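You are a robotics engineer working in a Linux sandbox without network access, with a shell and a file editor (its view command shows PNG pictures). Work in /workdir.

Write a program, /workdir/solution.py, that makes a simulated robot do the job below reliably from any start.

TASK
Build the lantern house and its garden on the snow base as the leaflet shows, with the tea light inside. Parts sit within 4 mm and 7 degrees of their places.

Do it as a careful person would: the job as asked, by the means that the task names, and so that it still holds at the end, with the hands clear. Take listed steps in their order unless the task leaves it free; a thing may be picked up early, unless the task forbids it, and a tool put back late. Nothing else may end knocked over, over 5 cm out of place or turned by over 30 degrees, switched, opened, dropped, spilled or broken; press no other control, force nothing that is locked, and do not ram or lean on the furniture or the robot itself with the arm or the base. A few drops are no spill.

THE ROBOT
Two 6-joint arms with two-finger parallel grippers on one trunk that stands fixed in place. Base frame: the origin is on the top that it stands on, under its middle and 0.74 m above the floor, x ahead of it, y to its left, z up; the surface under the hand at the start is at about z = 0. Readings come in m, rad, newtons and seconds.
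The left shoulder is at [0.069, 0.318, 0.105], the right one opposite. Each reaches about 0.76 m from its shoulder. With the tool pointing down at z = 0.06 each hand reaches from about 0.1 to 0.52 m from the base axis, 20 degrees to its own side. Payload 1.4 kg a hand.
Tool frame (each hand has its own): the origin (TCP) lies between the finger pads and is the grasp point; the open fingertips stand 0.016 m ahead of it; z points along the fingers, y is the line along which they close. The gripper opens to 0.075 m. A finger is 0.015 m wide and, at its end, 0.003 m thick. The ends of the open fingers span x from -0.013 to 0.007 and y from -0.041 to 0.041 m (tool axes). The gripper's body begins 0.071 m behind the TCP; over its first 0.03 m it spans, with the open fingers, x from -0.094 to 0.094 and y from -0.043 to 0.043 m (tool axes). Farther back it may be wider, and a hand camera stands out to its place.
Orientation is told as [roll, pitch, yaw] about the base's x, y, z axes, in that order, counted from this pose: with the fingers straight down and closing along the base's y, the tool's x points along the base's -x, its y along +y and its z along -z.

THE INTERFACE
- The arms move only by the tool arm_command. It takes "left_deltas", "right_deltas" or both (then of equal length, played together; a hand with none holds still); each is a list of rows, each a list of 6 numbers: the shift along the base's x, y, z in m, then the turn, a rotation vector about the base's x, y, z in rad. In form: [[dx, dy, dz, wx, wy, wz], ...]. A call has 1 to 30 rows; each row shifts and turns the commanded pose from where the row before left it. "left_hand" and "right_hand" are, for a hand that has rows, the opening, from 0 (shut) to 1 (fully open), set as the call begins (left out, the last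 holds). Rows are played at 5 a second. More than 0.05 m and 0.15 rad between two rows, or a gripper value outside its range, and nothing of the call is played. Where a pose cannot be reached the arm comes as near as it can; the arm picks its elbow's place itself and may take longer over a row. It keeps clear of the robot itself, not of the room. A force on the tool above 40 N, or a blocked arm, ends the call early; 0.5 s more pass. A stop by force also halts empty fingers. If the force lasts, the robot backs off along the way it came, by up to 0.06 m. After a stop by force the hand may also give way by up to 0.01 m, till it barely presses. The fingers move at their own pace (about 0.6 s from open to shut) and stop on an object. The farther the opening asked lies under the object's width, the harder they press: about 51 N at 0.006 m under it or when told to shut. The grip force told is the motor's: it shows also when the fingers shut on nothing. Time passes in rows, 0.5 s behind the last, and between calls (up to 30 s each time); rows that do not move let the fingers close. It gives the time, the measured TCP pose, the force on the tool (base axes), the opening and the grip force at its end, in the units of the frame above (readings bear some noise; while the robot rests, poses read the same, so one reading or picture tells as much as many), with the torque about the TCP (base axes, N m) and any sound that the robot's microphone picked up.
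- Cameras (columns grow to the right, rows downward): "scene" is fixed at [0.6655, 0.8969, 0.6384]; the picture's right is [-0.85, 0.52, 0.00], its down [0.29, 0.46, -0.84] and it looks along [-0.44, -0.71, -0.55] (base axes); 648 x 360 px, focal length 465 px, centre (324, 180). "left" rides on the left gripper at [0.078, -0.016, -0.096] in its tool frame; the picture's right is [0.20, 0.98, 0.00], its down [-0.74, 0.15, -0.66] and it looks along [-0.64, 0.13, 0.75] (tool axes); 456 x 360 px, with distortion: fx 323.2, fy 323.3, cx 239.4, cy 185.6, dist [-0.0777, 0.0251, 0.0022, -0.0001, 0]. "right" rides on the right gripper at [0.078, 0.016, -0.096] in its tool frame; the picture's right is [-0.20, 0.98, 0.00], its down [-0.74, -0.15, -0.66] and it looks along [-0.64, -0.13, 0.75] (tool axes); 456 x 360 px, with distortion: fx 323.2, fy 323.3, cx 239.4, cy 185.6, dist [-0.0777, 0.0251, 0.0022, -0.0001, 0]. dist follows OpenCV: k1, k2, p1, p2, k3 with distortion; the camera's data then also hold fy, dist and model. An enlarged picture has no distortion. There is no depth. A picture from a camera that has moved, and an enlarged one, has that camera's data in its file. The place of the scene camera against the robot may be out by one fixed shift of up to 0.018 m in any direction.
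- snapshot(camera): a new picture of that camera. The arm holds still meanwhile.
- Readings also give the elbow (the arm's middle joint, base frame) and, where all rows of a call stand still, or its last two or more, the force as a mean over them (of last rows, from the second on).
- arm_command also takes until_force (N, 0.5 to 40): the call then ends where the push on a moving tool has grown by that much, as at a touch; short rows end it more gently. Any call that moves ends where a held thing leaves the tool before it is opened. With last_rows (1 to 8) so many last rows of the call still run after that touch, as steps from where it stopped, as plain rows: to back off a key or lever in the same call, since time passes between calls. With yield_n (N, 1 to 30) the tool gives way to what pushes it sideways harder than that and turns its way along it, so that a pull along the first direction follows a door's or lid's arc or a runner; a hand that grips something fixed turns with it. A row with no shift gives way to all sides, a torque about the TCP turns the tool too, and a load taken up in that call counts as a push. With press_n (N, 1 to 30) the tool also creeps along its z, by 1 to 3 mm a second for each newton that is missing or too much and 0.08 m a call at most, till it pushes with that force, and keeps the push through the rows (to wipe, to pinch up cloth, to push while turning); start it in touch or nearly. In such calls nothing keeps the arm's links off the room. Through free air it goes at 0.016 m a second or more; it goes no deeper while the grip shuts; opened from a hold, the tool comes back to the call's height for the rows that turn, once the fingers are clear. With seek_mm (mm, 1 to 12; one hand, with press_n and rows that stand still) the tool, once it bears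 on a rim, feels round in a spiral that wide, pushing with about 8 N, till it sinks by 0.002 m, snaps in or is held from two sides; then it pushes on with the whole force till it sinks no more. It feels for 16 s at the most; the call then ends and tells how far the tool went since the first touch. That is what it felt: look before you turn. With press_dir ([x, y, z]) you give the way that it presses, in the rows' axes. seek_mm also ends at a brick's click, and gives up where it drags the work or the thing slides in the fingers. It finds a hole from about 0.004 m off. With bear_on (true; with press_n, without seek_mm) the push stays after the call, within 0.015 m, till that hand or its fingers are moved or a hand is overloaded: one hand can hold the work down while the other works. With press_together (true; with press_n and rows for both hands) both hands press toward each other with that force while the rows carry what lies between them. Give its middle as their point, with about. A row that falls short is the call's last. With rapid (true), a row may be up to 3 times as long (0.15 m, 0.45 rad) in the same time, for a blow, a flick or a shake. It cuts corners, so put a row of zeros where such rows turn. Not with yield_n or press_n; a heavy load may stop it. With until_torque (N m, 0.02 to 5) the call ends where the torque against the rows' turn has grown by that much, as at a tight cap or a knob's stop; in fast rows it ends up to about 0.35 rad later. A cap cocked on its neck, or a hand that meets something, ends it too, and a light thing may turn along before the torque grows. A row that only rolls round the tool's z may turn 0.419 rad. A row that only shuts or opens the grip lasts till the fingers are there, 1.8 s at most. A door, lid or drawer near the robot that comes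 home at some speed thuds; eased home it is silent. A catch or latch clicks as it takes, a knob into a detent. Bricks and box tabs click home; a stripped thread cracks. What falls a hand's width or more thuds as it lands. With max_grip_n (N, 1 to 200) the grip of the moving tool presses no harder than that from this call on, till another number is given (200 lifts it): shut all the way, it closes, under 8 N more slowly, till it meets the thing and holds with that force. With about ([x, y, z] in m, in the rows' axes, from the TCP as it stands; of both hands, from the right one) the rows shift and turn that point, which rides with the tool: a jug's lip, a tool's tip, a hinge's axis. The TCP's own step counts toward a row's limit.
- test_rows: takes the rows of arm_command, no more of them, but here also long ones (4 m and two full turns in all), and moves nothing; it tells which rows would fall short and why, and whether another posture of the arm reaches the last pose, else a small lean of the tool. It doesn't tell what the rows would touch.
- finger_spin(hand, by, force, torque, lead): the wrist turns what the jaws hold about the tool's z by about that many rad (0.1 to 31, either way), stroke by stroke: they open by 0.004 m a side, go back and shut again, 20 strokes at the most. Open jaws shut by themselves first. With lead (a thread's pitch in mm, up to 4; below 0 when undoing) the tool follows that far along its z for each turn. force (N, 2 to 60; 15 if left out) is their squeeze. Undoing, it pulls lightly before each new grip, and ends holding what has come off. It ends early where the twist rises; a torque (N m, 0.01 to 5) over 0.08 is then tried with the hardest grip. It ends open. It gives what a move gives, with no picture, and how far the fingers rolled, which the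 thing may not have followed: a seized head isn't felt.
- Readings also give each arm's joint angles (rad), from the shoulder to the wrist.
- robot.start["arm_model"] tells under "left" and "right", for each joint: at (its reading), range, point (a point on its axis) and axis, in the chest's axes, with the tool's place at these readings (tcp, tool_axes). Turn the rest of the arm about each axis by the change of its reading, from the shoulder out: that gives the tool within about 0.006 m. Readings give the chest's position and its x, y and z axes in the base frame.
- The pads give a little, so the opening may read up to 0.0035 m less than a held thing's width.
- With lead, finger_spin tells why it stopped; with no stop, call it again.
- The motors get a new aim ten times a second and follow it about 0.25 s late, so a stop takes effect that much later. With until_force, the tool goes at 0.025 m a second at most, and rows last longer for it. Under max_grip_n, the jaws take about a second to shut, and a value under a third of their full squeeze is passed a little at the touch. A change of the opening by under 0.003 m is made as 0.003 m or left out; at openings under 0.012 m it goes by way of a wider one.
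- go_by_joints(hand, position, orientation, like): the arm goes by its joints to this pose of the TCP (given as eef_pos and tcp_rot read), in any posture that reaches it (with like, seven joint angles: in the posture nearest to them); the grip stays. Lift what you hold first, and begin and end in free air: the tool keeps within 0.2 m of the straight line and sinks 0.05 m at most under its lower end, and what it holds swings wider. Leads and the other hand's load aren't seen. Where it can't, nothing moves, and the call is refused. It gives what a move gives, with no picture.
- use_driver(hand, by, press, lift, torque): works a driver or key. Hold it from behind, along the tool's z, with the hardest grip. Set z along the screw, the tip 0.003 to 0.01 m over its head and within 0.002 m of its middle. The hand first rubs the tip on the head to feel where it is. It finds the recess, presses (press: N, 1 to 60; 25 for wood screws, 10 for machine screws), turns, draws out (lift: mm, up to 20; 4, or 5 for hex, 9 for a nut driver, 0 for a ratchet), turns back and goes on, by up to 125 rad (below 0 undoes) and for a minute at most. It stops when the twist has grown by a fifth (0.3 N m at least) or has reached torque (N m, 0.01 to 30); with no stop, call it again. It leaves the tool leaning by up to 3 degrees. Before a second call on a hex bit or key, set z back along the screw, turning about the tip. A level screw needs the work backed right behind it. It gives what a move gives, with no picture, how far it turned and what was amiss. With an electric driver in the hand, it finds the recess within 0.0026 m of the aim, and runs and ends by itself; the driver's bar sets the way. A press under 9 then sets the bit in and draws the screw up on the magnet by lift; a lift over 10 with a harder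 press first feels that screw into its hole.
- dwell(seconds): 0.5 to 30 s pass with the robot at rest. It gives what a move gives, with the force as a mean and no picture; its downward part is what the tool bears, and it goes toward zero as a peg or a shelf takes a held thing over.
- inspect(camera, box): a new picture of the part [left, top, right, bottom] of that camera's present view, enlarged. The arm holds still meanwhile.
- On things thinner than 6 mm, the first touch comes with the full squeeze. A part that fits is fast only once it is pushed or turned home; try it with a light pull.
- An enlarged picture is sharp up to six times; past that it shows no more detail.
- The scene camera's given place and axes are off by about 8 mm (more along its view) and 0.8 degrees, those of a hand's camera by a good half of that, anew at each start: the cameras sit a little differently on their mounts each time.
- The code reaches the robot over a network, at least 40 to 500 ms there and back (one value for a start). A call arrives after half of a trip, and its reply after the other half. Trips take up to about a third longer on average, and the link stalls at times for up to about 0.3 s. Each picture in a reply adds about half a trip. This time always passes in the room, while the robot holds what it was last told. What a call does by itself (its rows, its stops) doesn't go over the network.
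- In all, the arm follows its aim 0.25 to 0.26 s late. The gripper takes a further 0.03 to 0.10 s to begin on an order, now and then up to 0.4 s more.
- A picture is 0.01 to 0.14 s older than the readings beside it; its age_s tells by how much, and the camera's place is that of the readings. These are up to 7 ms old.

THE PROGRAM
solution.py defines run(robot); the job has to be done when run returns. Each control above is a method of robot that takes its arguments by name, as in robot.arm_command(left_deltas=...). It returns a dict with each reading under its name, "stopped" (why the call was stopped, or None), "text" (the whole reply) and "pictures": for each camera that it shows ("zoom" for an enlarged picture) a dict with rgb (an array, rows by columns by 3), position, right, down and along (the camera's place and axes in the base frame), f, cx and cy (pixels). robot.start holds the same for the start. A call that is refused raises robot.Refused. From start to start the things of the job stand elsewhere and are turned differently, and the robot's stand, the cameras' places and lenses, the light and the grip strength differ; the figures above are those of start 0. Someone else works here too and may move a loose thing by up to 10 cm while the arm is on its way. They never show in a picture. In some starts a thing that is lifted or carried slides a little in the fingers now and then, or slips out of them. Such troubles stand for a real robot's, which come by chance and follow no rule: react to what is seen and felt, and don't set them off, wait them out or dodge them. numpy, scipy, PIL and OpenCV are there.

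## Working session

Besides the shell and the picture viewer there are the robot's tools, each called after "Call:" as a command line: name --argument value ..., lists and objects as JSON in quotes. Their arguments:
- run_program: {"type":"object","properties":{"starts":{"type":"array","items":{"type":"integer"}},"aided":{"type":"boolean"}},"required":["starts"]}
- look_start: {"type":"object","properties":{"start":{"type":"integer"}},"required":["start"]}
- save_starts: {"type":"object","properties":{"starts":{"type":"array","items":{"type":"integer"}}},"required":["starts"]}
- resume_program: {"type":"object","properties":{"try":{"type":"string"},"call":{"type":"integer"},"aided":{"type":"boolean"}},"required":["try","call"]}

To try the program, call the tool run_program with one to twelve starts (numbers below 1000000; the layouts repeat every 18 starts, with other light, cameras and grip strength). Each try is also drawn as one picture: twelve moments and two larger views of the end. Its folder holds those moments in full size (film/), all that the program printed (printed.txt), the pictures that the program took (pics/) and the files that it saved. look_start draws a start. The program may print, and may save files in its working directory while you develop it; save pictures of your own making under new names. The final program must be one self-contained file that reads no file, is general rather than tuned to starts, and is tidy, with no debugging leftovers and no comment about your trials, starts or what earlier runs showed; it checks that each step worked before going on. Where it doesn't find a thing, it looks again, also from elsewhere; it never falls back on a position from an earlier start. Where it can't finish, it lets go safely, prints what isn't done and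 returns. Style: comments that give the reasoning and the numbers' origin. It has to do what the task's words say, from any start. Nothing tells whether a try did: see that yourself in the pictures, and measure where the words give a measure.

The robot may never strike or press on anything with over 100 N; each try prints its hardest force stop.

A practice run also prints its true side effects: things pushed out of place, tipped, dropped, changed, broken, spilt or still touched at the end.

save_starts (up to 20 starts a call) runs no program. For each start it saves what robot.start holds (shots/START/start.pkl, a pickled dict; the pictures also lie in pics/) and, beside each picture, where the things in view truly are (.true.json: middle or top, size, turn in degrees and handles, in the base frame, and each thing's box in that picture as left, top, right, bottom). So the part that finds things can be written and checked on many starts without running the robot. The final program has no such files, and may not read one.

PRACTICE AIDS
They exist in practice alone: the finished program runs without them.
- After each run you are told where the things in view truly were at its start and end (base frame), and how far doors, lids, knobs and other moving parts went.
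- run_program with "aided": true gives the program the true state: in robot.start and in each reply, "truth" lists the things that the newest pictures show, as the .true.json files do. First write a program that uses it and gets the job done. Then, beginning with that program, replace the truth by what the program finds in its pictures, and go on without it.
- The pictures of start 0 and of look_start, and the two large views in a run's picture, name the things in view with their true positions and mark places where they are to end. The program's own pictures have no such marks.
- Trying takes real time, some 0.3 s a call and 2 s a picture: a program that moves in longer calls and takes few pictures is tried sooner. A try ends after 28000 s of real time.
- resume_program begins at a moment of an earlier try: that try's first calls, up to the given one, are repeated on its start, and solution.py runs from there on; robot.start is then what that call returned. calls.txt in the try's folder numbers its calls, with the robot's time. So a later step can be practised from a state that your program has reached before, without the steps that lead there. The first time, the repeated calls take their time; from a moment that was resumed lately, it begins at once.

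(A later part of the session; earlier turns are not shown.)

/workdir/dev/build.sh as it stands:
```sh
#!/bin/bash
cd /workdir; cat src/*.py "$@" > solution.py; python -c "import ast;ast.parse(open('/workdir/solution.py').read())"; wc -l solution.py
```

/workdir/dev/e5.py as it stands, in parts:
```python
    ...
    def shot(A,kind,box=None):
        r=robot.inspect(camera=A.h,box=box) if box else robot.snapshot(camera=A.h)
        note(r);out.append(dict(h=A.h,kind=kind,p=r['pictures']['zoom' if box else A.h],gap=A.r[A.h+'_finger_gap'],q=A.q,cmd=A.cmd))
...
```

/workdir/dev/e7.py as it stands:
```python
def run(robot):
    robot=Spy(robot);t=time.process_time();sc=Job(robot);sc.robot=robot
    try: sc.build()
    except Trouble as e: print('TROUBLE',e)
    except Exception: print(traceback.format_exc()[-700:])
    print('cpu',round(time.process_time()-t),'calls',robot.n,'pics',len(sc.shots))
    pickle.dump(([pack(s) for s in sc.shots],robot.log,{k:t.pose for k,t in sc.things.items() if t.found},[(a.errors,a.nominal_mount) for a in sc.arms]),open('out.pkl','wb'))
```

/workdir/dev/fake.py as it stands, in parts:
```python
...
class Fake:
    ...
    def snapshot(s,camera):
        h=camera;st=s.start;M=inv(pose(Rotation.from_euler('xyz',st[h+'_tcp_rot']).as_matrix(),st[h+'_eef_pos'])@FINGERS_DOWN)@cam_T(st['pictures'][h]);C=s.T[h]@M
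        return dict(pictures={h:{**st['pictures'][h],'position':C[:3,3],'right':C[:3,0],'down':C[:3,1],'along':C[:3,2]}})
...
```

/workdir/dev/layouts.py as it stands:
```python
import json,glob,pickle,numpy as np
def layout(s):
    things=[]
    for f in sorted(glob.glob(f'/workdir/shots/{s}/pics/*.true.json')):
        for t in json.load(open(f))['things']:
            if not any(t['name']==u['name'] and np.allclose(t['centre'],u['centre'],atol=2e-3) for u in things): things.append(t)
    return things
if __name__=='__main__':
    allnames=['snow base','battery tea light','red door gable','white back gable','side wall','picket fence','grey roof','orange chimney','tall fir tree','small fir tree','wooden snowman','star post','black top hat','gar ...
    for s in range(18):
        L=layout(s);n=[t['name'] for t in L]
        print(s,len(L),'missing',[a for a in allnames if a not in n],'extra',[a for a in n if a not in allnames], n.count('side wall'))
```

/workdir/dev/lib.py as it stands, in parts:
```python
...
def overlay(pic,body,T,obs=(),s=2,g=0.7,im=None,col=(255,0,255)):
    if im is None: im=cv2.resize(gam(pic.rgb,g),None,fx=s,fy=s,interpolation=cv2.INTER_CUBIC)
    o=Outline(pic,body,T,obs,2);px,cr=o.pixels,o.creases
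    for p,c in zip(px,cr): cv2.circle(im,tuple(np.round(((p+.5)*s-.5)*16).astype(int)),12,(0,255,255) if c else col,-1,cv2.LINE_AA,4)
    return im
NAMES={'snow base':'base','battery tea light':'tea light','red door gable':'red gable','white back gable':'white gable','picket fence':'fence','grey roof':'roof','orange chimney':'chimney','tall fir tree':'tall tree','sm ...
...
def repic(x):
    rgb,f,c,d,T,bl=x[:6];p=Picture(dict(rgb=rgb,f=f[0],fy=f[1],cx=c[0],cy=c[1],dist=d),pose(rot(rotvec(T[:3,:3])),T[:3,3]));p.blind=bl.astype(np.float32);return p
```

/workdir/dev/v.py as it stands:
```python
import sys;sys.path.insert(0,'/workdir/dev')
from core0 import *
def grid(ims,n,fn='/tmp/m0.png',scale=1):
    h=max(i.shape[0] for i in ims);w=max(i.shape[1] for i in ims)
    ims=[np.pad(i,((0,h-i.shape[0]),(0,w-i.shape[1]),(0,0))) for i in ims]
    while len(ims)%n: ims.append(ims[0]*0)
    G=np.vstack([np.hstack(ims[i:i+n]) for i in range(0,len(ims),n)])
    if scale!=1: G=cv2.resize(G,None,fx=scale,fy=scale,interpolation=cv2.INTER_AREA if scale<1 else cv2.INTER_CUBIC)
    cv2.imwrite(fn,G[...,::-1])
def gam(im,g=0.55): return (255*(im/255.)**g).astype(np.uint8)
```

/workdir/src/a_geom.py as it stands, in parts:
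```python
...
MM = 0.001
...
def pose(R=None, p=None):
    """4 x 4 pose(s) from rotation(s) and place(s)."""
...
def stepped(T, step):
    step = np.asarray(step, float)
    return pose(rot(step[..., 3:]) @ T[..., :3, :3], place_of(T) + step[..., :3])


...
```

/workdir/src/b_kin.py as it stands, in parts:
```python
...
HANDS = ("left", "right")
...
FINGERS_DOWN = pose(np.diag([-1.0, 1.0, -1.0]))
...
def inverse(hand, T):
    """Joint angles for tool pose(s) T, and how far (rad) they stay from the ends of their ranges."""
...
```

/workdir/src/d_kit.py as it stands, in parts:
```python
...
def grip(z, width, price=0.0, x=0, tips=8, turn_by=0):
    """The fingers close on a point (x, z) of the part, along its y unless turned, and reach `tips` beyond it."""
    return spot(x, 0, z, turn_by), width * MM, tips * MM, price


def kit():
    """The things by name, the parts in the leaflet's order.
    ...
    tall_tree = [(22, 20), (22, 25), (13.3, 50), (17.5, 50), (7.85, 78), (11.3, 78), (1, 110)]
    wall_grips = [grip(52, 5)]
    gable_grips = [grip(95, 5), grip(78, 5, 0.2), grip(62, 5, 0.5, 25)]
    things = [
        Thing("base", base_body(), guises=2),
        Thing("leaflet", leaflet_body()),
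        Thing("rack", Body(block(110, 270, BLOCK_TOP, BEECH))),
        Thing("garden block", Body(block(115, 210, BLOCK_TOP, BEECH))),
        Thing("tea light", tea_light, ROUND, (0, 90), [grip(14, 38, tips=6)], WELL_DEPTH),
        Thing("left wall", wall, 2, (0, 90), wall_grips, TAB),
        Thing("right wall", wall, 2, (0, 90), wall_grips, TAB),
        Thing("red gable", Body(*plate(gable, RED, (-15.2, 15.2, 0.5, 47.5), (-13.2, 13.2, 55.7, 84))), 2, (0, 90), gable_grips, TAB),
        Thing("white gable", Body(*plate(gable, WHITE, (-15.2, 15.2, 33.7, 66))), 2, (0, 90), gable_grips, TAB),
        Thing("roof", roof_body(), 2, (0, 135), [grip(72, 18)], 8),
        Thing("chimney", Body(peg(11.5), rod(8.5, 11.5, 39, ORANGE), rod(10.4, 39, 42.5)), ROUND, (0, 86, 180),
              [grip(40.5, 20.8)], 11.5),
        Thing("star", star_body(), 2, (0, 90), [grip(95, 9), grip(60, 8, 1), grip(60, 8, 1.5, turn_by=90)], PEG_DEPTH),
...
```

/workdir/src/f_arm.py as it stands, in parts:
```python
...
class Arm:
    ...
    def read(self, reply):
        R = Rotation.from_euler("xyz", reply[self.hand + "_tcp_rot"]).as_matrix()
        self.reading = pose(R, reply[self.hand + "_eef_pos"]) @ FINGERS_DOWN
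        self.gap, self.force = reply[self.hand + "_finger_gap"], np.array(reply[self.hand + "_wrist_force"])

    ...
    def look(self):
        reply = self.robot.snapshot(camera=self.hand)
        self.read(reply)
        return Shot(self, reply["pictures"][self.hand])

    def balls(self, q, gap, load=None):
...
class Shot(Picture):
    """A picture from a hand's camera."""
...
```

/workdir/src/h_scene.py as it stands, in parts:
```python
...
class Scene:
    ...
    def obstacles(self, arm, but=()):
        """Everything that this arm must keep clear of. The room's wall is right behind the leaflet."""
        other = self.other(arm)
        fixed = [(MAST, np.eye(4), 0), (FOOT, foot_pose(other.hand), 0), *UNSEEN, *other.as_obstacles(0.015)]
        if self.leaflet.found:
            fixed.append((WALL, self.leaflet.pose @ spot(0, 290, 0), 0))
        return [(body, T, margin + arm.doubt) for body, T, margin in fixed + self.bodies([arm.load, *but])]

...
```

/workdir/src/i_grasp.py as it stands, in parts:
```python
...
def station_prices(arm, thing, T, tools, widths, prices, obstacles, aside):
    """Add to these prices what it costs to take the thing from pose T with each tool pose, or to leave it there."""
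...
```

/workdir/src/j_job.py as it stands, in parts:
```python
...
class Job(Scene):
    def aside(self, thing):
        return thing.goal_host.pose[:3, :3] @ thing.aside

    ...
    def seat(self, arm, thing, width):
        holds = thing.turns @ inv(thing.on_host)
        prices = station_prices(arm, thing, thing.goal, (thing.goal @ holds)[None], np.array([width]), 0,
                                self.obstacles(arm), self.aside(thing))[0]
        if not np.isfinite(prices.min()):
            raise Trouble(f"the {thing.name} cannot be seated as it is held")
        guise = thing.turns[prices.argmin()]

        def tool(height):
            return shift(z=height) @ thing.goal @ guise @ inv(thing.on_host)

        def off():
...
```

Call:
run_program --starts '[1]' --aided true

```text
start 1: the program ran to its end; ended at 18 s after 5 calls; force stops 0; side effects: none; picture: runs/012_start1/film.png
truly, at the start (base frame, m): snow base middle [0.281, -0.147, 0.01], turned -85.0 degrees; battery tea light middle [0.246, -0.409, 0.019], turned 32.0 degrees; red door gable middle [0.338, 0.096, 0.066], turned -90.0 degrees; white back gable middle [0.393, 0.097, 0.066], turned -90.0 degrees; side wall middle [0.228, 0.096, 0.043], turned -90.0 degrees; side wall middle [0.283, 0.096, 0.043], turned -90.0 degrees; picket fence middle [0.173, 0.095, 0.029], turned -90.0 degrees; grey roof middle [0.455, -0.2, 0.04], turned 87.0 degrees; orange chimney middle [0.102, -0.104, 0.021], turned -180.0 degrees; tall fir tree middle [0.471, -0.489, 0.055], turned -111.0 degrees; small fir tree middle [0.2, -0.343, 0.038], turned 96.0 degrees; wooden snowman middle [0.292, -0.555, 0.038], turned -66.0 degrees; star post middle [0.422, -0.41, 0.063],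 turned -84.0 degrees; black top hat middle [0.188, -0.495, 0.009], turned 141.0 degrees; wall block middle [0.288, 0.096, 0.008], turned -90.0 degrees; garden block middle [0.419, -0.376, 0.008], turned -84.0 degrees
truly, at the end (base frame, m): snow base middle [0.281, -0.147, 0.01], turned -85.0 degrees; battery tea light middle [0.246, -0.409, 0.019], turned 32.0 degrees; red door gable middle [0.338, 0.096, 0.066], turned -90.0 degrees; white back gable middle [0.393, 0.097, 0.066], turned -90.0 degrees; side wall middle [0.228, 0.096, 0.043], turned -90.0 degrees; side wall middle [0.283, 0.096, 0.043], turned -90.0 degrees; picket fence middle [0.173, 0.095, 0.029], turned -90.0 degrees; grey roof middle [0.455, -0.2, 0.04], turned 87.0 degrees; orange chimney middle [0.102, -0.104, 0.021], turned -180.0 degrees; tall fir tree middle [0.471, -0.489, 0.055], turned -111.0 degrees; small fir tree middle [0.2, -0.343, 0.038], turned 96.0 degrees; wooden snowman middle [0.292, -0.555, 0.038], turned -66.0 degrees; star post middle [0.422, -0.41, 0.063], turned -84.0 degrees; black top hat middle [0.188, -0.495, 0.009], turned 141.0 degrees; wall block middle [0.288, 0.096, 0.008], turned -90.0 degrees; garden block middle [0.419, -0.376, 0.008], turned -84.0 degrees
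 call last):
  File "solution.py", line 1630, in run
    try: sc.build()
         ~~~~~~~~^^
  File "solution.py", line 1592, in build
    self.survey()
    ~~~~~~~~~~~^^
  File "solution.py", line 1373, in survey
    self.first_sweep()
    ~~~~~~~~~~~~~~~~^^
  File "solution.py", line 1266, in first_sweep
    self.look(arm)
    ~~~~~~~~~^^^^^
  File "solution.py", line 1239, in look
    shot = arm.look()
  File "solution.py", line 1033, in look
    self.read(reply)
    ~~~~~~~~~^^^^^^^
  File "solution.py", line 963, in read
    R = Rotation.from_euler("xyz", reply[self.hand + "_tcp_rot"]).as_matrix()
                                   ~~~~~^^^^^^^^^^^^^^^^^^^^^^^^
KeyError: 'left_tcp_rot'

cpu 1 calls 5 pics 0
```

```bash
cd /workdir; python - <<'E'
p='/workdir/src/f_arm.py';s=open(p).read()
s=s.replace('''        reply = self.robot.snapshot(camera=self.hand)
        self.read(reply)
        return Shot(self, reply["pictures"][self.hand])
''','''        shot = Shot(self, self.robot.snapshot(camera=self.hand)["pictures"][self.hand])
        self.reading = shot.reading
        return shot
''')
open(p,'w').write(s)
E
dev/build.sh dev/common.py dev/e7.py
```

```text
1634 solution.py
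```

Call:
run_program --starts '[1]' --aided true

```text
start 1: the program ran to its end; ended at 246 s after 67 calls; force stops 0; side effects: lh light is still touched; picture: runs/013_start1/film.png
truly, at the start (base frame, m): snow base middle [0.281, -0.147, 0.01], turned -85.0 degrees; battery tea light middle [0.246, -0.409, 0.019], turned 32.0 degrees; red door gable middle [0.338, 0.096, 0.066], turned -90.0 degrees; white back gable middle [0.393, 0.097, 0.066], turned -90.0 degrees; side wall middle [0.228, 0.096, 0.043], turned -90.0 degrees; side wall middle [0.283, 0.096, 0.043], turned -90.0 degrees; picket fence middle [0.173, 0.095, 0.029], turned -90.0 degrees; grey roof middle [0.455, -0.2, 0.04], turned 87.0 degrees; orange chimney middle [0.102, -0.104, 0.021], turned -180.0 degrees; tall fir tree middle [0.471, -0.489, 0.055], turned -111.0 degrees; small fir tree middle [0.2, -0.343, 0.038], turned 96.0 degrees; wooden snowman middle [0.292, -0.555, 0.038], turned -66.0 degrees; star post middle [0.422, -0.41, 0.063], turned -84.0 degrees; black top hat middle [0.188, -0.495, 0.009], turned 141.0 degrees; wall block middle [0.288, 0.096, 0.008], turned -90.0 degrees; garden block middle [0.419, -0.376, 0.008], turned -84.0 degrees
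truly, at the end (base frame, m): snow base middle [0.281, -0.147, 0.01], turned -85.0 degrees; battery tea light middle [0.248, -0.411, 0.043], turned 32.0 degrees; red door gable middle [0.338, 0.096, 0.066], turned -90.0 degrees; white back gable middle [0.393, 0.097, 0.066], turned -90.0 degrees; side wall middle [0.228, 0.096, 0.043], turned -90.0 degrees; side wall middle [0.283, 0.096, 0.043], turned -90.0 degrees; picket fence middle [0.173, 0.095, 0.029], turned -90.0 degrees; grey roof middle [0.455, -0.2, 0.04], turned 87.0 degrees; orange chimney middle [0.102, -0.104, 0.021], turned -180.0 degrees; tall fir tree middle [0.471, -0.489, 0.055], turned -111.0 degrees; small fir tree middle [0.2, -0.343, 0.038], turned 96.0 degrees; wooden snowman middle [0.292, -0.555, 0.038], turned -66.0 degrees; star post middle [0.422, -0.41, 0.063], turned -84.0 degrees; black top hat middle [0.188, -0.495, 0.009], turned 141.0 degrees; garden block middle [0.419, -0.376, 0.008], turned -84.0 degrees
find rack 0.19 0.24 [-0.004 -0.001  0.003]
find garden block 0.26 0.29 [-0.    -0.001 -0.   ]
find roof 0.31 0.44 [ 0.001  0.    -0.   ]
find tall tree 0.16 0.33 [ 0.001 -0.005 -0.003]
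find small tree 0.23 0.34 [ 0.    -0.001 -0.001]
find tea light 0.3 0.56 [-0.001 -0.002 -0.001]
find snowman 0.08 0.16 [-0.    -0.005 -0.002]
find chimney 0.11 0.27 [-0.003 -0.004  0.   ]
find hat 0.38 0.39 [ 0.001 -0.001  0.   ]
tea light 56
  plan right 3.8 (0, 0)
   track tea light 0.88 107 [ 2.3  1.3 -0. ] [ 0.1 -0.3 -0.2]
  plan right 3.9 (0, 0)
   track tea light 0.95 118 [-1.2  0.6  0.4] [-0.   0.2 -0.5]
  at grip [ 0.1  0.5  0.5 -0.   0.1 -0. ]
  gap 35.9 38.0
   track tea light 0.84 73 [ 0.8 -1.4  1.3] [-0.1 -0.1 -0. ]
TROUBLE the tea light cannot be seated as it is held
cpu 70 calls 67 pics 27
```

```bash
cd /workdir; python - <<'E'
p='/workdir/src/j_job.py';s=open(p).read()
s=s.replace('''        prices = station_prices(arm, thing, thing.goal, (thing.goal @ holds)[None], np.array([width]), 0,
                                self.obstacles(arm), self.aside(thing))[0]''','''        lenient = [(body, T, margin - 3 * MM) for body, T, margin in self.obstacles(arm)]
        prices = station_prices(arm, thing, thing.goal, (thing.goal @ holds)[None], np.array([width]), 0, lenient, self.aside(thing))[0]''')
open(p,'w').write(s)
p='/workdir/src/d_kit.py';s=open(p).read()
s=s.replace("grip(14, 38, tips=6)","grip(16, 38, tips=5.5)")
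open(p,'w').write(s)
E
dev/build.sh dev/common.py dev/e7.py
```

```text
1634 solution.py
```

Call:
run_program --starts '[1]' --aided true

```text
start 1: the program ran to its end; ended at 512 s after 187 calls; force stops 0; side effects: none; picture: runs/014_start1/film.png
truly, at the start (base frame, m): snow base middle [0.281, -0.147, 0.01], turned -85.0 degrees; battery tea light middle [0.246, -0.409, 0.019], turned 32.0 degrees; red door gable middle [0.338, 0.096, 0.066], turned -90.0 degrees; white back gable middle [0.393, 0.097, 0.066], turned -90.0 degrees; side wall middle [0.228, 0.096, 0.043], turned -90.0 degrees; side wall middle [0.283, 0.096, 0.043], turned -90.0 degrees; picket fence middle [0.173, 0.095, 0.029], turned -90.0 degrees; grey roof middle [0.455, -0.2, 0.04], turned 87.0 degrees; orange chimney middle [0.102, -0.104, 0.021], turned -180.0 degrees; tall fir tree middle [0.471, -0.489, 0.055], turned -111.0 degrees; small fir tree middle [0.2, -0.343, 0.038], turned 96.0 degrees; wooden snowman middle [0.292, -0.555, 0.038], turned -66.0 degrees; star post middle [0.422, -0.41, 0.063], turned -84.0 degrees; black top hat middle [0.188, -0.495, 0.009], turned 141.0 degrees; wall block middle [0.288, 0.096, 0.008], turned -90.0 degrees; garden block middle [0.419, -0.376, 0.008], turned -84.0 degrees
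truly, at the end (base frame, m): snow base middle [0.279, -0.115, 0.01], turned -84.0 degrees; battery tea light middle [0.292, -0.108, 0.032], turned 156.0 degrees; red door gable middle [0.369, 0.108, 0.071], turned -87.0 degrees; white back gable middle [0.407, 0.102, 0.066], turned -89.0 degrees; side wall middle [0.29, -0.064, 0.053], turned -175.0 degrees; side wall middle [0.299, -0.222, 0.023], turned -175.0 degrees; picket fence middle [0.187, 0.098, 0.029], turned -89.0 degrees; grey roof middle [0.455, -0.2, 0.04], turned 87.0 degrees; orange chimney middle [0.102, -0.104, 0.021], turned -180.0 degrees; tall fir tree middle [0.471, -0.489, 0.055], turned -111.0 degrees; wooden snowman middle [0.292, -0.555, 0.038], turned -66.0 degrees; star post middle [0.422, -0.41, 0.063], turned -84.0 degrees; black top hat middle [0.188, -0.495, 0.009], turned 141.0 degrees; wall block middle [0.302, 0.1, 0.008], turned -89.0 degrees; lantern house leaflet middle [0.646, -0.16, 0.133], turned -90.0 degrees
0.5  0.1]
  TRUE [ 0. -1. -2.] foot 0.013 tilt 0 yaw -119 base [0.281, -0.147] -85.0
left wall 99
  plan right 1.1 (0, -15)
   track left wall 0.97 190 [-1.3 -1.2 -1.2] [-0.8  0.7 -0.5]
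  plan right 1.1 (0, -15)
   track left wall 0.69 130 [ 0.5  0.5 -0.6] [ 0.3 -0.3  0.4]
  at grip [-0.5  0.2 -0.4  0.1 -0.2  0.2]
  gap 4.1 5.0
   track left wall 0.71 81 [-0.   0.1 -0.4] [ 4.7 -1.1 -0.1]
   track left wall 0.73 83 [ 0.5  0.1 -0.3] [-0.1 -0.8  0.5]
   track base 0.97 293 [ 2.1 -1.  -0.3] [-0.  -0.2 -0.3]
  over [ 0.4  6.1 13.6][-0.5 -2.  13.7]
   track left wall 0.7 83 [ 0.3  0.  -0. ] [ 0.1 -0.4  0.3]
   track base 0.96 308 [-0.7 -0.   0.3] [-0.   0.1  0.1]
  over [-0.9 -1.5 13. ][-0.5 -0.4 11. ]
  down [-0.4 -0.4 10.5] [0.8 1.  4.1] [0.8, 1.0, 4.1]
  seek [1.1 0.1 9.8] None ['the right tool went since the first touch: [0.0006, 0.0007, -0.0001]']
   track left wall 0.71 72 [-0.6  0.2 -1.9] [ 0.5  3.8 -0. ]
  seen [-3.9  1.3  7.6]
   track base 0.9 294 [0.  1.2 0.3] [ 0.1 -0.   0.1]
   track left wall 0.65 114 [ 0.2 -0.9  2.6] [-0.5  7.8  0.5]
  TRUE [-0.  1.  6.] foot 0.011 tilt 9 yaw -180 base [0.281, -0.147] -85.0
right wall 139
  plan right 1.2 (0, -15)
   track right wall 0.96 149 [ 0.  -0.1 -2.4] [-0.4  0.7 -0.5]
  plan right 1.2 (0, -15)
   track right wall 0.66 96 [-1.2 -0.3 -0.4] [-0.5 -0.3  0.4]
  at grip [-0.4 -0.5  0.1  0.2 -0.   0.2]
  gap 4.1 5.0
   track right wall 0.66 71 [ 0.5 -0.1  1.2] [ 2.5 -0.5 -0.9]
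   track right wall 0.76 71 [ 0.1  0.3 -1.6] [0.3 0.9 0.7]
   track base 0.25 54 [ 1.3  1.2 -0.3] [-0.1  0.   0.1]
  over [ 4.7 10.3  8.2][-0.1  0.3 14.4]
   track right wall 0.75 79 [ 1.6 -0.1  1.6] [-0.6 -2.7  0.5]
   track base 0.28 66 [ 1.4 -1.7  0.4] [-0.  -0.   0.2]
  over [-1.2 -0.  11.6][ 0.4 -0.  11.4]
  down [ 0.6 -0.1 11.1] [-0.1  0.4  5.1] [-0.1, 0.4, 5.1]
  seek [ 2.6  0.8 10.1] None ['the right tool went since the first touch: [0.0007, 0.0001, -0.0007]']
   track right wall 0.77 72 [-0.9  0.5 -1.9] [0.6 3.4 0.5]
  seen [-1.3  2.4  8.1]
   track base 0.26 62 [1.1 2.  0.5] [-0.  -0.   0.3]
   track right wall 0.01 1 [-1.3 -2.3 -1.4] [ 2.6 -1.8  1.3]
  TRUE [ 71.  -6. -23.] foot 0.02 tilt 90 yaw 179 base [0.279, -0.115] -84.0
red gable 173
  plan right 2.7 (1, -25)
   track red gable 0.95 168 [ 0.1  1.2 -1.7] [ 0.   0.6 -0.5]
  plan right 2.7 (1, -25)
   track red gable 0.85 111 [-0.5  0.1 -1. ] [0.3 7.1 0.4]
  at grip [-1.4  0.1 -2.4  0.  -0.2 -0.1]
  gap 0.0 5.0
TROUBLE the fingers missed the red gable
cpu 79 calls 187 pics 47
```

```bash
cd /workdir; sed -n 10,32p runs/014_start1/printed.txt; ls runs/014_start1/pics | grep png | tr '\n' ' '; cat > dev/lg.py <<'E'
from lib import *
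d=sys.argv[1];a,b=int(sys.argv[2]),int(sys.argv[3])
shots,log,P,E=pickle.load(open(f'/workdir/runs/{d}/out.pkl','rb'))
for i,(k,kw,r) in enumerate(log[a-1:b],a):
    if k!='arm_command': print(i,k);continue
    h=[x for x in HANDS if x+'_deltas' in kw][0];D=np.array(kw[h+'_deltas'])
    print(i,h[0],len(D),(D[:,:3].sum(0)/MM).round(1),{x:y for x,y in kw.items() if 'deltas' not in x},'->',(np.array(r[h+'_eef_pos'])/MM).round(1),r[h+'_wrist_force'],round(r[h+'_finger_gap']/MM,1))
E
cd dev; python lg.py 014_start1 112 152
```

```text
tea light 60
  plan right 1.3 (0, 0)
   track tea light 0.88 106 [-1.2 -2.9 -0.3] [-0.4  0.1 -0.1]
  plan right 1.3 (0, 0)
   track tea light 0.96 118 [-0.2  1.7 -0.1] [-0.2  0.1  0.7]
  at grip [-0.1 -0.  -0.5 -0.1 -0.1 -0. ]
  gap 35.2 38.0
   track tea light 0.85 79 [-0.3  0.5 -0.6] [ 0.   0.1 -0. ]
   track tea light 0.84 79 [ 0.1 -0.1 -0.2] [-0.  -0.3 -0. ]
   track base 0.97 299 [-1.6  0.6 -1.3] [0.  0.2 0. ]
  over [-0.9  0.2 10.1][ 0.1 -0.1 10.3]
   track tea light 0.86 81 [-0.   0.1 -0. ] [-0.  0. -0.]
   track base 0.97 285 [ 0.3 -0.7  0.2] [-0.1  0.  -0. ]
  over [-0.4 -0.1  8.9][-0.1 -0.   6.3]
  down [-0.2  0.3  3. ] [ 0.9  0.2 -0.3] [0.9, 0.2, -0.3]
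  seek [-1.2  1.3 -4.5] None ['the right tool went since the first touch: [-0.0004, 0.0001, 0.0004]']
   track tea light 0.87 59 [0.1 0.  0.1] [-0.2  0.6 -0. ]
  seen [-1.   0.9 -4.4]
   track base 0.97 349 [-0.2  0.3 -0.1] [ 0. -0.  0.]
   track tea light 0.88 81 [ 1.   1.1 -5.3] [ 1.  -0.5  0.1]
  TRUE [ 0. -1. -2.] foot 0.013 tilt 0 yaw -119 base [0.281, -0.147] -85.0
left wall 99
  plan right 1.1 (0, -15)
000_left.png 000_right.png 000_scene.png 007_left.png 010_left.png 012_left.png 016_right.png 019_right.png 021_right.png 024_right.png 029_left.png 032_left.png 035_left.png 038_left.png 044_right.png 047_right.png 050_right.png 053_right.png 056_right.png 059_right.png 062_right.png 064_right.png 070_left.png 074_right.png 077_right.png 081_left.png 085_right.png 087_right.png 090_right.png 104_right.png 106_right.png 115_right.png 125_right.png 129_right.png 131_right.png 135_right.png 146_right.png 149_right.png 157_right.png 169_right.png 173_right.png 175_right.png 178_right.png 189_right.png 191_right.png 200_right.png 206_right.png 210_right.png 212_right.png 215_right.png 112 r 4 [0. 0. 0.] {'right_hand': 0.0} -> [223.   93.2  67.2] [1.4, 1.6, -0.5] 4.1
113 r 4 [-0.  -0.  12.5] {} -> [223.3  92.9  77.6] [-1.2, -0.3, -1.6] 4.1
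114 r 4 [-0.1 -0.3 16.4] {} -> [224.   92.4  93.6] [0.1, 0.7, -0.3] 4.1
115 snapshot
116 r 21 [  58.8 -183.3  -23.7] {} -> [281.2 -86.8  82.7] [-0.1, 0.6, 4.3] 4.1
117 snapshot
118 r 5 [  6.7 -10.3   1.2] {} -> [287.7 -92.4  83.1] [-2.6, -1.0, 2.3] 4.1
119 r 3 [ 0.2 -4.7  0.8] {} -> [289.9 -95.4  83.3] [-0.1, -0.8, 2.6] 4.1
120 r 2 [-2.  -1.7  0.6] {} -> [289.8 -95.5  83.4] [-0.7, 0.8, 1.7] 4.1
121 r 2 [-1.9 -1.6  0.5] {} -> [289.3 -98.7  82.3] [1.8, 2.6, 1.4] 4.1
122 r 2 [-1.4  1.6  1.6] {} -> [288.6 -98.6  82.3] [1.4, 1.3, 1.2] 4.1
123 r 2 [-0.7  1.5  1.6] {} -> [288.4 -99.1  82.5] [2.0, 3.7, 1.3] 4.1
124 r 2 [-0.5  2.   1.4] {} -> [287.6 -98.7  83. ] [0.2, 0.7, -0.2] 4.1
125 snapshot
126 r 2 [-0.7  1.5 -1.7] {} -> [286.2 -98.6  82.7] [-0.5, -0.3, 0.1] 4.1
127 r 2 [ 0.7  1.4 -1.5] {} -> [286.1 -97.8  82.6] [-0.1, 0.6, 0.7] 4.1
128 r 2 [ 0.8  0.6 -1.4] {} -> [286.3 -97.6  80.5] [1.8, 1.3, 1.6] 4.1
129 r 2 [0.6 0.4 0.7] {} -> [286.1 -97.5  80.2] [1.1, 0.7, 1.9] 4.1
130 r 2 [0.8 0.3 1. ] {} -> [286.3 -97.9  80.3] [0.5, 0.8, 0.4] 4.1
131 r 2 [0.6 0.7 0.9] {} -> [286.3 -97.9  80.3] [-0.2, 0.7, 0.3] 4.1
132 r 2 [0.6 0.7 0.9] {} -> [286.5 -97.7  80.7] [0.7, 1.6, 1.5] 4.1
133 r 5 [ 0.4  0.5 -6.5] {} -> [286.6 -97.7  80.2] [0.8, 1.0, 4.1] 4.1
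134 r 1 [0. 0. 0.] {'press_n': 8, 'seek_mm': 4, 'press_dir': [0, 0, -1]} -> [287.6 -96.8  79.5] [0.4, -0.1, 8.6] 4.1
135 snapshot
136 r 3 [0. 0. 0.] {'right_hand': 0.22666666666666668} -> [288.5 -95.   70.3] [-0.3, 0.0, 1.2] 17.0
137 r 5 [-4.2 -0.6 24.6] {} -> [285.  -94.8  84.9] [-0.4, -0.3, -0.6] 17.0
138 r 6 [-4.8 -1.4 34.6] {} -> [280.2 -95.6 119.5] [0.6, -0.3, -1.3] 17.0
139 snapshot
140 r 10 [-38.  157.2  -3.7] {} -> [243.7  60.9 120.4] [0.1, -1.3, -0.4] 17.0
141 snapshot
142 r 2 [0. 0. 0.] {'right_hand': 0.22666666666666668} -> [243.7  61.  120.5] [-0.7, -1.4, -1.0] 17.0
143 r 18 [ 37.   28.8 -38.2] {} -> [279.8  91.5  83.2] [-0.2, -1.1, -0.6] 17.0
144 snapshot
145 r 3 [-1.  -4.2  6.8] {} -> [278.4  87.3  87.9] [-0.2, -1.0, -0.9] 17.0
146 r 6 [ -0.1   6.2 -22. ] {} -> [278.7  92.8  69.8] [-0.6, 0.6, 0.6] 17.0
147 r 3 [-0.4  0.7 -3.9] {} -> [277.4  92.5  60.4] [1.4, 0.4, 0.0] 17.0
148 r 3 [0.9 1.  5.5] {} -> [278.9  94.5  67.6] [-1.1, -1.4, -0.1] 17.0
149 r 2 [-0.6 -1.  -1.7] {} -> [278.3  93.6  66.7] [0.1, -0.4, -0.5] 17.0
150 r 2 [ 0.  -0.1 -0.8] {} -> [278.8  93.9  65.8] [0.2, 0.2, -0.3] 17.0
151 r 4 [0. 0. 0.] {'right_hand': 0.0} -> [278.8  93.9  65.8] [0.7, 1.1, 1.1] 4.1
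152 r 4 [-0.  -0.1 12.5] {} -> [278.9  93.1  73.6] [-1.1, -1.5, -1.7] 4.1
```

View /workdir/runs/014_start1/film.png

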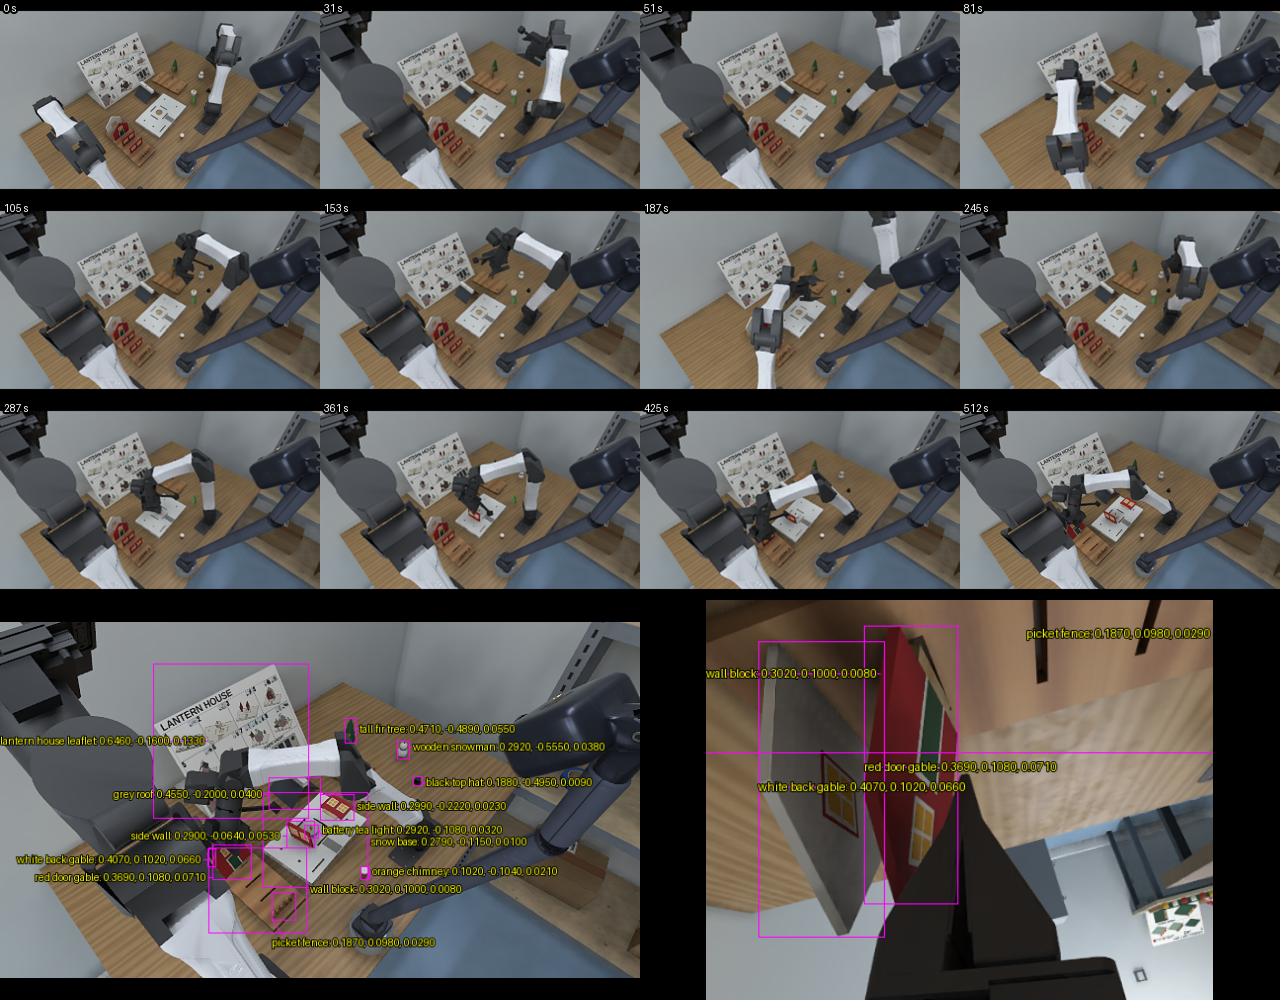

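```bash
cd /workdir/dev; cat > tr.py <<'E'
from lib import *
d=sys.argv[1]
shots,log,P,E=pickle.load(open(f'/workdir/runs/{d}/out.pkl','rb'))
last={}
for i,(k,kw,r) in enumerate(log,1):
    for t in r.get('truth',[]):
        n=NAMES.get(t['name'],t['name'])
        if n not in sys.argv[2:]:continue
        v=(t['centre'],t['yaw'],t['tilt'])
        if v not in last.setdefault(n,[]): print(i,k,n,v);last[n].append(v)
E
python tr.py 014_start1 base rack 'red gable'; python lg.py 014_start1 153 158;python lg.py 014_start1 172 187; sed -n 135,141p ../runs/014_start1/calls.txt
cat > sh.py <<'E'
from lib import *
# show shots with their fits: sh.py run idx...
d=sys.argv[1];shots,log,P,E=pickle.load(open(f'/workdir/runs/{d}/out.pkl','rb'));K=kit();ims=[]
calls=[i for i,x in enumerate(log,1) if x[0]=='snapshot']
for c in sys.argv[2:]:
    x=shots[calls.index(int(c))];p=repic(x);im=gam(p.rgb,0.75).copy()
    for n,T,s in x[10]: overlay(p,K[n].body,T,s=1,im=im,col=(255,0,255) if n!='base' else (0,0,255))
    cv2.putText(im,c,(4,16),0,0.5,(255,255,0),1);ims.append(im)
grid(ims,3)
E
python sh.py 014_start1 125 135 139 141 144 155
```

```text
1 arm_command base ([0.281, -0.147, 0.01], -85.0, 0)
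1 arm_command red gable ([0.338, 0.096, 0.066], -90.0, 0)
1 arm_command rack ([0.288, 0.096, 0.008], -90.0, 0)
140 arm_command base ([0.279, -0.115, 0.01], -84.0, 0)
177 arm_command red gable ([0.346, 0.097, 0.066], -90.0, 8)
177 arm_command rack ([0.289, 0.096, 0.008], -90.0, 0)
179 arm_command red gable ([0.36, 0.103, 0.068], -89.0, 9)
179 arm_command rack ([0.302, 0.1, 0.008], -89.0, 0)
180 arm_command red gable ([0.362, 0.106, 0.07], -88.0, 11)
181 arm_command red gable ([0.367, 0.11, 0.071], -87.0, 17)
182 arm_command red gable ([0.369, 0.109, 0.071], -87.0, 18)
183 arm_command red gable ([0.369, 0.109, 0.071], -87.0, 19)
184 arm_command red gable ([0.369, 0.108, 0.071], -87.0, 19)
153 r 4 [-0.7  0.3 19.7] {} -> [278.7  92.7  98.1] [-1.9, -2.8, -1.7] 4.1
154 snapshot
155 r 21 [  17.1 -263.1  -35.6] {} -> [ 298.1 -165.5   77.1] [-0.9, -0.5, 9.2] 4.1
156 snapshot
157 r 6 [ -2.6 -14.6   6.3] {} -> [ 299.1 -171.9   77.3] [0.3, 1.2, 6.5] 4.1
158 r 4 [-3.7 -8.1  6. ] {} -> [ 296.7 -182.4   77.2] [-0.2, 1.9, 2.5] 4.1
172 r 6 [-3.5 -0.1 33.6] {} -> [ 282.3 -182.7  119.2] [0.6, 0.3, -0.7] 17.0
173 snapshot
174 r 12 [  2.4 231.6  48.5] {} -> [284.1  46.2 169.8] [-0.4, -1.2, -0.5] 17.0
175 snapshot
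176 r 2 [0. 0. 0.] {'right_hand': 0.22666666666666668} -> [284.1  46.3 169.8] [0.2, -0.1, -0.8] 17.0
177 r 17 [ 47.3  31.1 -73.9] {} -> [329.   76.3 101.8] [-1.5, -2.0, 0.7] 17.0
178 snapshot
179 r 4 [20.2  6.  13. ] {} -> [345.2  84.3 111.8] [-1.8, -2.0, -0.2] 17.0
180 r 6 [  0.6   8.5 -19.6] {} -> [345.2  92.4 103.9] [-3.0, -3.1, 2.9] 17.0
181 r 4 [  0.6   0.4 -11.7] {} -> [347.4  96.2  89.1] [-4.5, -3.8, 0.0] 17.0
182 r 3 [-1.6 -3.4  3.1] {} -> [348.8  92.9  86.8] [0.5, 0.7, 0.8] 17.0
183 r 3 [-3.  -0.1  5.4] {} -> [347.8  92.2  85. ] [0.6, 1.5, 0.9] 17.0
184 r 3 [-2.   0.6  7.2] {} -> [347.4  91.8  89.9] [0.8, 1.2, 1.0] 17.0
185 r 2 [-1.6  1.   2.3] {} -> [345.5  91.9  91.5] [0.4, -0.9, -0.3] 17.0
186 r 2 [0.3 0.9 0.7] {} -> [346.1  93.   95. ] [-0.6, 0.6, 0.3] 17.0
187 r 4 [0. 0. 0.] {'right_hand': 0.0} -> [346.   92.7  96.3] [-0.5, -0.5, 0.2] 0.0
135 402.7 s snapshot
136 404.8 s arm_command
137 406.7 s arm_command
138 408.9 s arm_command
139 409.3 s snapshot
140 413.3 s arm_command
141 413.8 s snapshotTraceback (most recent call last):
  File "/workdir/dev/sh.py", line 6, in <module>
    x=shots[calls.index(int(c))];p=repic(x);im=gam(p.rgb,0.75).copy()
            ~~~~~~~~~~~^^^^^^^^
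ValueError: 155 is not in list
```

```bash
cd /workdir/dev; cat e4.py | cut -c1-220; cat a7.py a6.py | cut -c1-200; ls ../runs/007_start8 ../runs/006_start15
```

```text
def run(robot):
    tr=leaf_for(robot.start['truth'])
    obs=[(Body(b),T,m) for b,T,m in truth_boxes(tr)]+POLE
    out=[]
    arms={h:XArm(robot,h,obs) for h in HANDS}
    for h,A in arms.items():
        A.line(stepped(A.cmd,[-0.02,0,0.03,0,-0.15,0]),**{h+'_hand':0});A.gap=0.0;A.home=A.cmd
    part=int(robot.start['right_eef_pos'][1]<-0.55)
    cur=None
    names=['battery tea light','orange chimney','tall fir tree','small fir tree','wooden snowman','black top hat'] if part else ['star post','grey roof','red door gable','white back gable','picket fence','side wall']
    for x in tr:
        if x['name'] not in names: continue
        P=np.array(x['centre']);done=[]
        for elev,dist in[(12,0.17),(35,0.17),(35,0.17),(80,0.19)]:
            dist=dist+max(x['size'])*0.5
            for e in(elev,elev+6,elev+12,elev+20):
                best=None
                for h,A in arms.items():
                    T,q=A.view_poses(P,dist,min(e,90),off=17,margin=0.03)
                    if not len(T):continue
                    C=place_of(T@A.mount);d=unit(C-P)
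                    rays=P+np.linspace(0.2,1,12)[None,:,None]*(C-P)[:,None]
                    oth=[o for o,y in zip(obs,tr) if y is not x and 'block' not in y['name']]
                    sc=np.minimum(clearance(rays,np.zeros(12),oth),0.02)*100-0.1*norm(q-inverse(h,A.cmd)[0])-(0.3 if cur and cur!=h else 0)
                    if not part: sc+=np.abs(d@[-np.sin(x['yaw']*DEG),np.cos(x['yaw']*DEG),0])*(1.5 if x['name']!='grey roof' else -1.5)
                    for dd in done: sc-=1.5*(d[:,:2]@dd[:2])
                    i=sc.argmax()
                    if best is None or sc[i]>best[0]:best=(sc[i],h,T[i],d[i])
                if best:break
            if not best: print('none',x['name'],elev);continue
            _,h,T,d=best;done.append(d)
            if cur and cur!=h: arms[cur].goto(arms[cur].home)
            cur=h;A=arms[h]
            if A.goto(T,hold=2) is None: continue
            p=robot.snapshot(camera=h)['pictures'][h]
            c=proj(p,P);r=max(x['size'])*0.55*p['f']/dist+24
            z=robot.inspect(camera=h,box=[int(max(0,c[0]-r)),int(max(0,c[1]-r)),int(min(456,c[0]+r)),int(min(360,c[1]+r))])['pictures']['zoom']
            out.append(dict(x=x,h=h,p=p,z=z,e=e))
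    pickle.dump(out,open('out.pkl','wb'))
from xlib import *
def rect_view(o,h,w,res,face=None):
    z=o['z'];x=o['x'];P=np.array(x['centre']);P[2]=0
    d=P-z['position'];d[2]=0;d=unit(d);r=np.cross(d,EZ)
    if face is not None: r=np.array([np.cos(x['yaw']*DEG+face),np.sin(x['yaw']*DEG+face),0])
    u,v=np.meshgrid(np.arange(-w,w,res),np.arange(h,-0.02,-res))
    uv=proj(z,P+u[...,None]*r+v[...,None]*EZ).astype(np.float32)
    return gam(cv2.remap(z['rgb'],uv[...,0],uv[...,1],cv2.INTER_CUBIC),0.7).copy()
a=pickle.load(open('../runs/007_start8/out.pkl','rb'));b=pickle.load(open('../runs/007_start14/out.pkl','rb'))
grid([rect_view(a[0],0.06,0.035,0.00013),rect_view(a[4],0.06,0.035,0.00013),rect_view(a[19],0.04,0.035,0.00013),rect_view(a[8],0.13,0.06,0.00024),rect_view(a[15],0.095,0.05,0.00019),rect_view(a[12],0.
grid([rect_view(b[16],0.07,0.06,0.00018,0),rect_view(b[24],0.135,0.06,0.00024,0),gam(cv2.resize(b[20]['z']['rgb'],None,fx=1.5,fy=1.5),0.35)[::-1,::-1],gam(cv2.resize(b[23]['z']['rgb'],None,fx=1.5,fy=1
from xlib import *
def ray(p,u): return unit(p['along']+p['right']*(u[0]-p['cx'])/p['f']+p['down']*(u[1]-p['cy'])/p['f'])
obs={'base':{1:(376,312),3:(239,288),10:(414,266),8:(385,325),15:(406,268),17:(397,252),6:(290,302)},
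'elbow':{1:(563,215),3:(104,200),10:(536,112),8:(577,152),15:(492,197),17:(532,108),9:(479,98)},
'head':{1:(580,103),3:(92,128),10:(538,40),15:(488,160),17:(522,55),9:(471,73),6:(180,286)}}
for k,v in obs.items():
    A=np.zeros((3,3));b=np.zeros(3)
    for s,u in v.items():
        p=pickle.load(open(f'/workdir/shots/{s}/start.pkl','rb'))['pictures']['scene'];d=ray(p,u);M=np.eye(3)-np.outer(d,d);A+=M;b+=M@p['position']
    print(k,np.linalg.solve(A,b))
ims=[]
for s in (1,3,10,13):
    p=pickle.load(open(f'/workdir/shots/{s}/start.pkl','rb'))['pictures']['scene'];im=p['rgb'].copy()
    for c,r in [((-0.045,0,0.02),0.045),((-0.045,0,0.08),0.035),((-0.1,0,0.25),0.02),((-0.17,0,0.5),0.025),((-0.12,0,0.68),0.07),((0.06,0.3,0.03),0.045),((0.06,-0.3,0.03),0.045)]:
        z=(np.array(c)-p['position'])@p['along'];cv2.circle(im,tuple(int(x) for x in proj(p,c)),int(r*p['f']/z),(255,0,0),1)
    for y in(0.3,-0.3):
        cv2.polylines(im,[np.int32(proj(p,[[0.06+a,y+b,0] for a,b in[(-.036,-.1),(.036,-.1),(.036,.1),(-.036,.1)]]))],1,(255,255,0))
    ims.append(im)
grid(ims,2)
../runs/006_start15:
calls.txt
film
film.png
out.pkl
pics
printed.txt
solution.py

../runs/007_start8:
calls.txt
film
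film.png
out.pkl
pics
printed.txt
solution.py
```

```bash
cd /workdir/dev; cat > jl.py <<'E'
from lib import *
d=sys.argv[1];h=sys.argv[2];a,b=int(sys.argv[3]),int(sys.argv[4])
shots,log,P,E=pickle.load(open(f'/workdir/runs/{d}/out.pkl','rb'))
n=int(d.split('start')[1]);st=pickle.load(open(f'/workdir/shots/{n}/start.pkl','rb'))
def rd(r): return pose(Rotation.from_euler('xyz',r[h+'_tcp_rot']).as_matrix(),r[h+'_eef_pos'])@FINGERS_DOWN
C=rd(st);qc0=qr0=inverse(h,C)[0]
for i,(k,kw,r) in enumerate(log,1):
    if h+'_deltas' not in kw: continue
    for row in kw[h+'_deltas']: C=stepped(C,row)
    qc,qr=inverse(h,C)[0],inverse(h,rd(r))[0]
    f=lambda x:' '.join(f'{v*1e3:5.0f}' for v in x)
    if a<=i<=b: print(f'{i:3d} dc',f(np.clip(qc-qc0,-.999,.999)),'| dr',f(np.clip(qr-qr0,-.999,.999)),'| lag',f(qc-qr))
    qc0,qr0=qc,qr
E
python jl.py 014_start1 right 60 95
```

```text
 61 dc   639    37   -56   111   146   999 | dr   634    34   -47   111   136   999 | lag     1     3    -4     4     8     9
 63 dc     0     0     0     0     0     0 | dr     3     7    -7     5     3    11 | lag    -3    -4     2    -1     5    -1
 64 dc  -371   316   121  -307  -132  -558 | dr  -369   310   121  -302  -126  -556 | lag    -5     2     2    -6    -1    -4
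 66 dc     4    23    85  -108     2    -7 | dr     3    20    85  -112     1    -3 | lag    -4     5     3    -1    -1    -8
 67 dc     1    41    70  -106     1    -5 | dr     0    38    73  -105     0    -8 | lag    -3     9    -0    -2     0    -4
 68 dc     1     2    -2    -1     1     3 | dr     0     2    -0    -0    -1     0 | lag    -2     9    -2    -3     2    -2
 69 dc     0     0    -2    -1     2     3 | dr    -1     2     0    -0     0    -1 | lag    -1     7    -4    -3     4     3
 70 dc     2    -1    -2    -0     2     4 | dr     1     4    -3    -2     1     7 | lag     0     2    -3    -1     6     0
 71 dc     1    -6     1     2     1    -3 | dr     8    -1     0     1     7     4 | lag    -6    -3    -3     0     0    -6
 72 dc    -7    -5     0     1    -6    -6 | dr   -11    -7     1    -1    -9    -9 | lag    -2    -1    -3     2     3    -3
 73 dc     4     2    -1     2     3     3 | dr     3    -1    -0     2     2     1 | lag    -1     2    -4     2     4    -2
 74 dc     0     0     0     0     0     0 | dr     0    -0    -0     1    -0    -3 | lag    -1     2    -3     1     4     1
 75 dc     0   -12   -21    32     0    -0 | dr     0   -10   -14    27     0     1 | lag    -1     0   -10     7     4    -1
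 76 dc     0   -20   -50    69     1     3 | dr    -1   -18   -52    71     0    -1 | lag    -0    -2    -9     5     4     3
 78 dc   999   259  -348    96   -15  -888 | dr   999   257  -367   110    -3  -883 | lag    -0    -0    11    -8    -7    -2
 80 dc     1    16    49   -57   -12    -2 | dr     4    14    48   -57   -12     2 | lag    -3     2    11    -8    -8    -5
 81 dc    -2     1     1     1    -0    -2 | dr    -1     5     1    -0    -2     0 | lag    -4    -2    12    -7    -6    -8
 82 dc    -1    -4     1     1     2    -3 | dr     0     0    -1     0    -0    -7 | lag    -5    -6    14    -7    -4    -3
 83 dc    -1    -4     2     1     2     4 | dr    -1     1     2     1    -1    -1 | lag    -5   -11    13    -7    -1     2
 84 dc     0    -5    -1    -1     3     5 | dr    -1    -3     5    -5    -0     4 | lag    -4   -13     8    -3     2     3
 85 dc     1    -2    -6     4     3     1 | dr    -3    -8    -0     1     1     2 | lag    -0    -8     2    -1     5     2
 86 dc     4     6    -5     2     3    -1 | dr     5     2    -4     2     5     2 | lag    -1    -4     1    -1     2    -1
 88 dc    -3     7     9    -8    -2    -4 | dr    -0    -1     5    -7     2    -0 | lag    -4     4     5    -1    -2    -5
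 89 dc    -3     8     1    -3    -3    -5 | dr    -3    14    -1     1    -6    -3 | lag    -4    -2     7    -5     1    -6
 90 dc     0    -7     2    -3     3    -1 | dr     0    -1     1    -4     1    -7 | lag    -3    -8     8    -4     3     0
 91 dc     0    -5     1     1     2     6 | dr     1    -2     3    -3     5     8 | lag    -5   -10     6    -1     0    -3
 92 dc    -1    -3    -2     3    -3    -3 | dr    -1    -4     1     0    -3    -1 | lag    -5    -9     3     3    -0    -4
 93 dc    -0     9    17   -24    -0    -2 | dr     1     1    11   -16     1     1 | lag    -6    -1     9    -5    -2    -7
 94 dc     0     0     0     0     0     0 | dr    14    -3    34   -48    24    23 | lag   -20     3   -25    43   -25   -30
```

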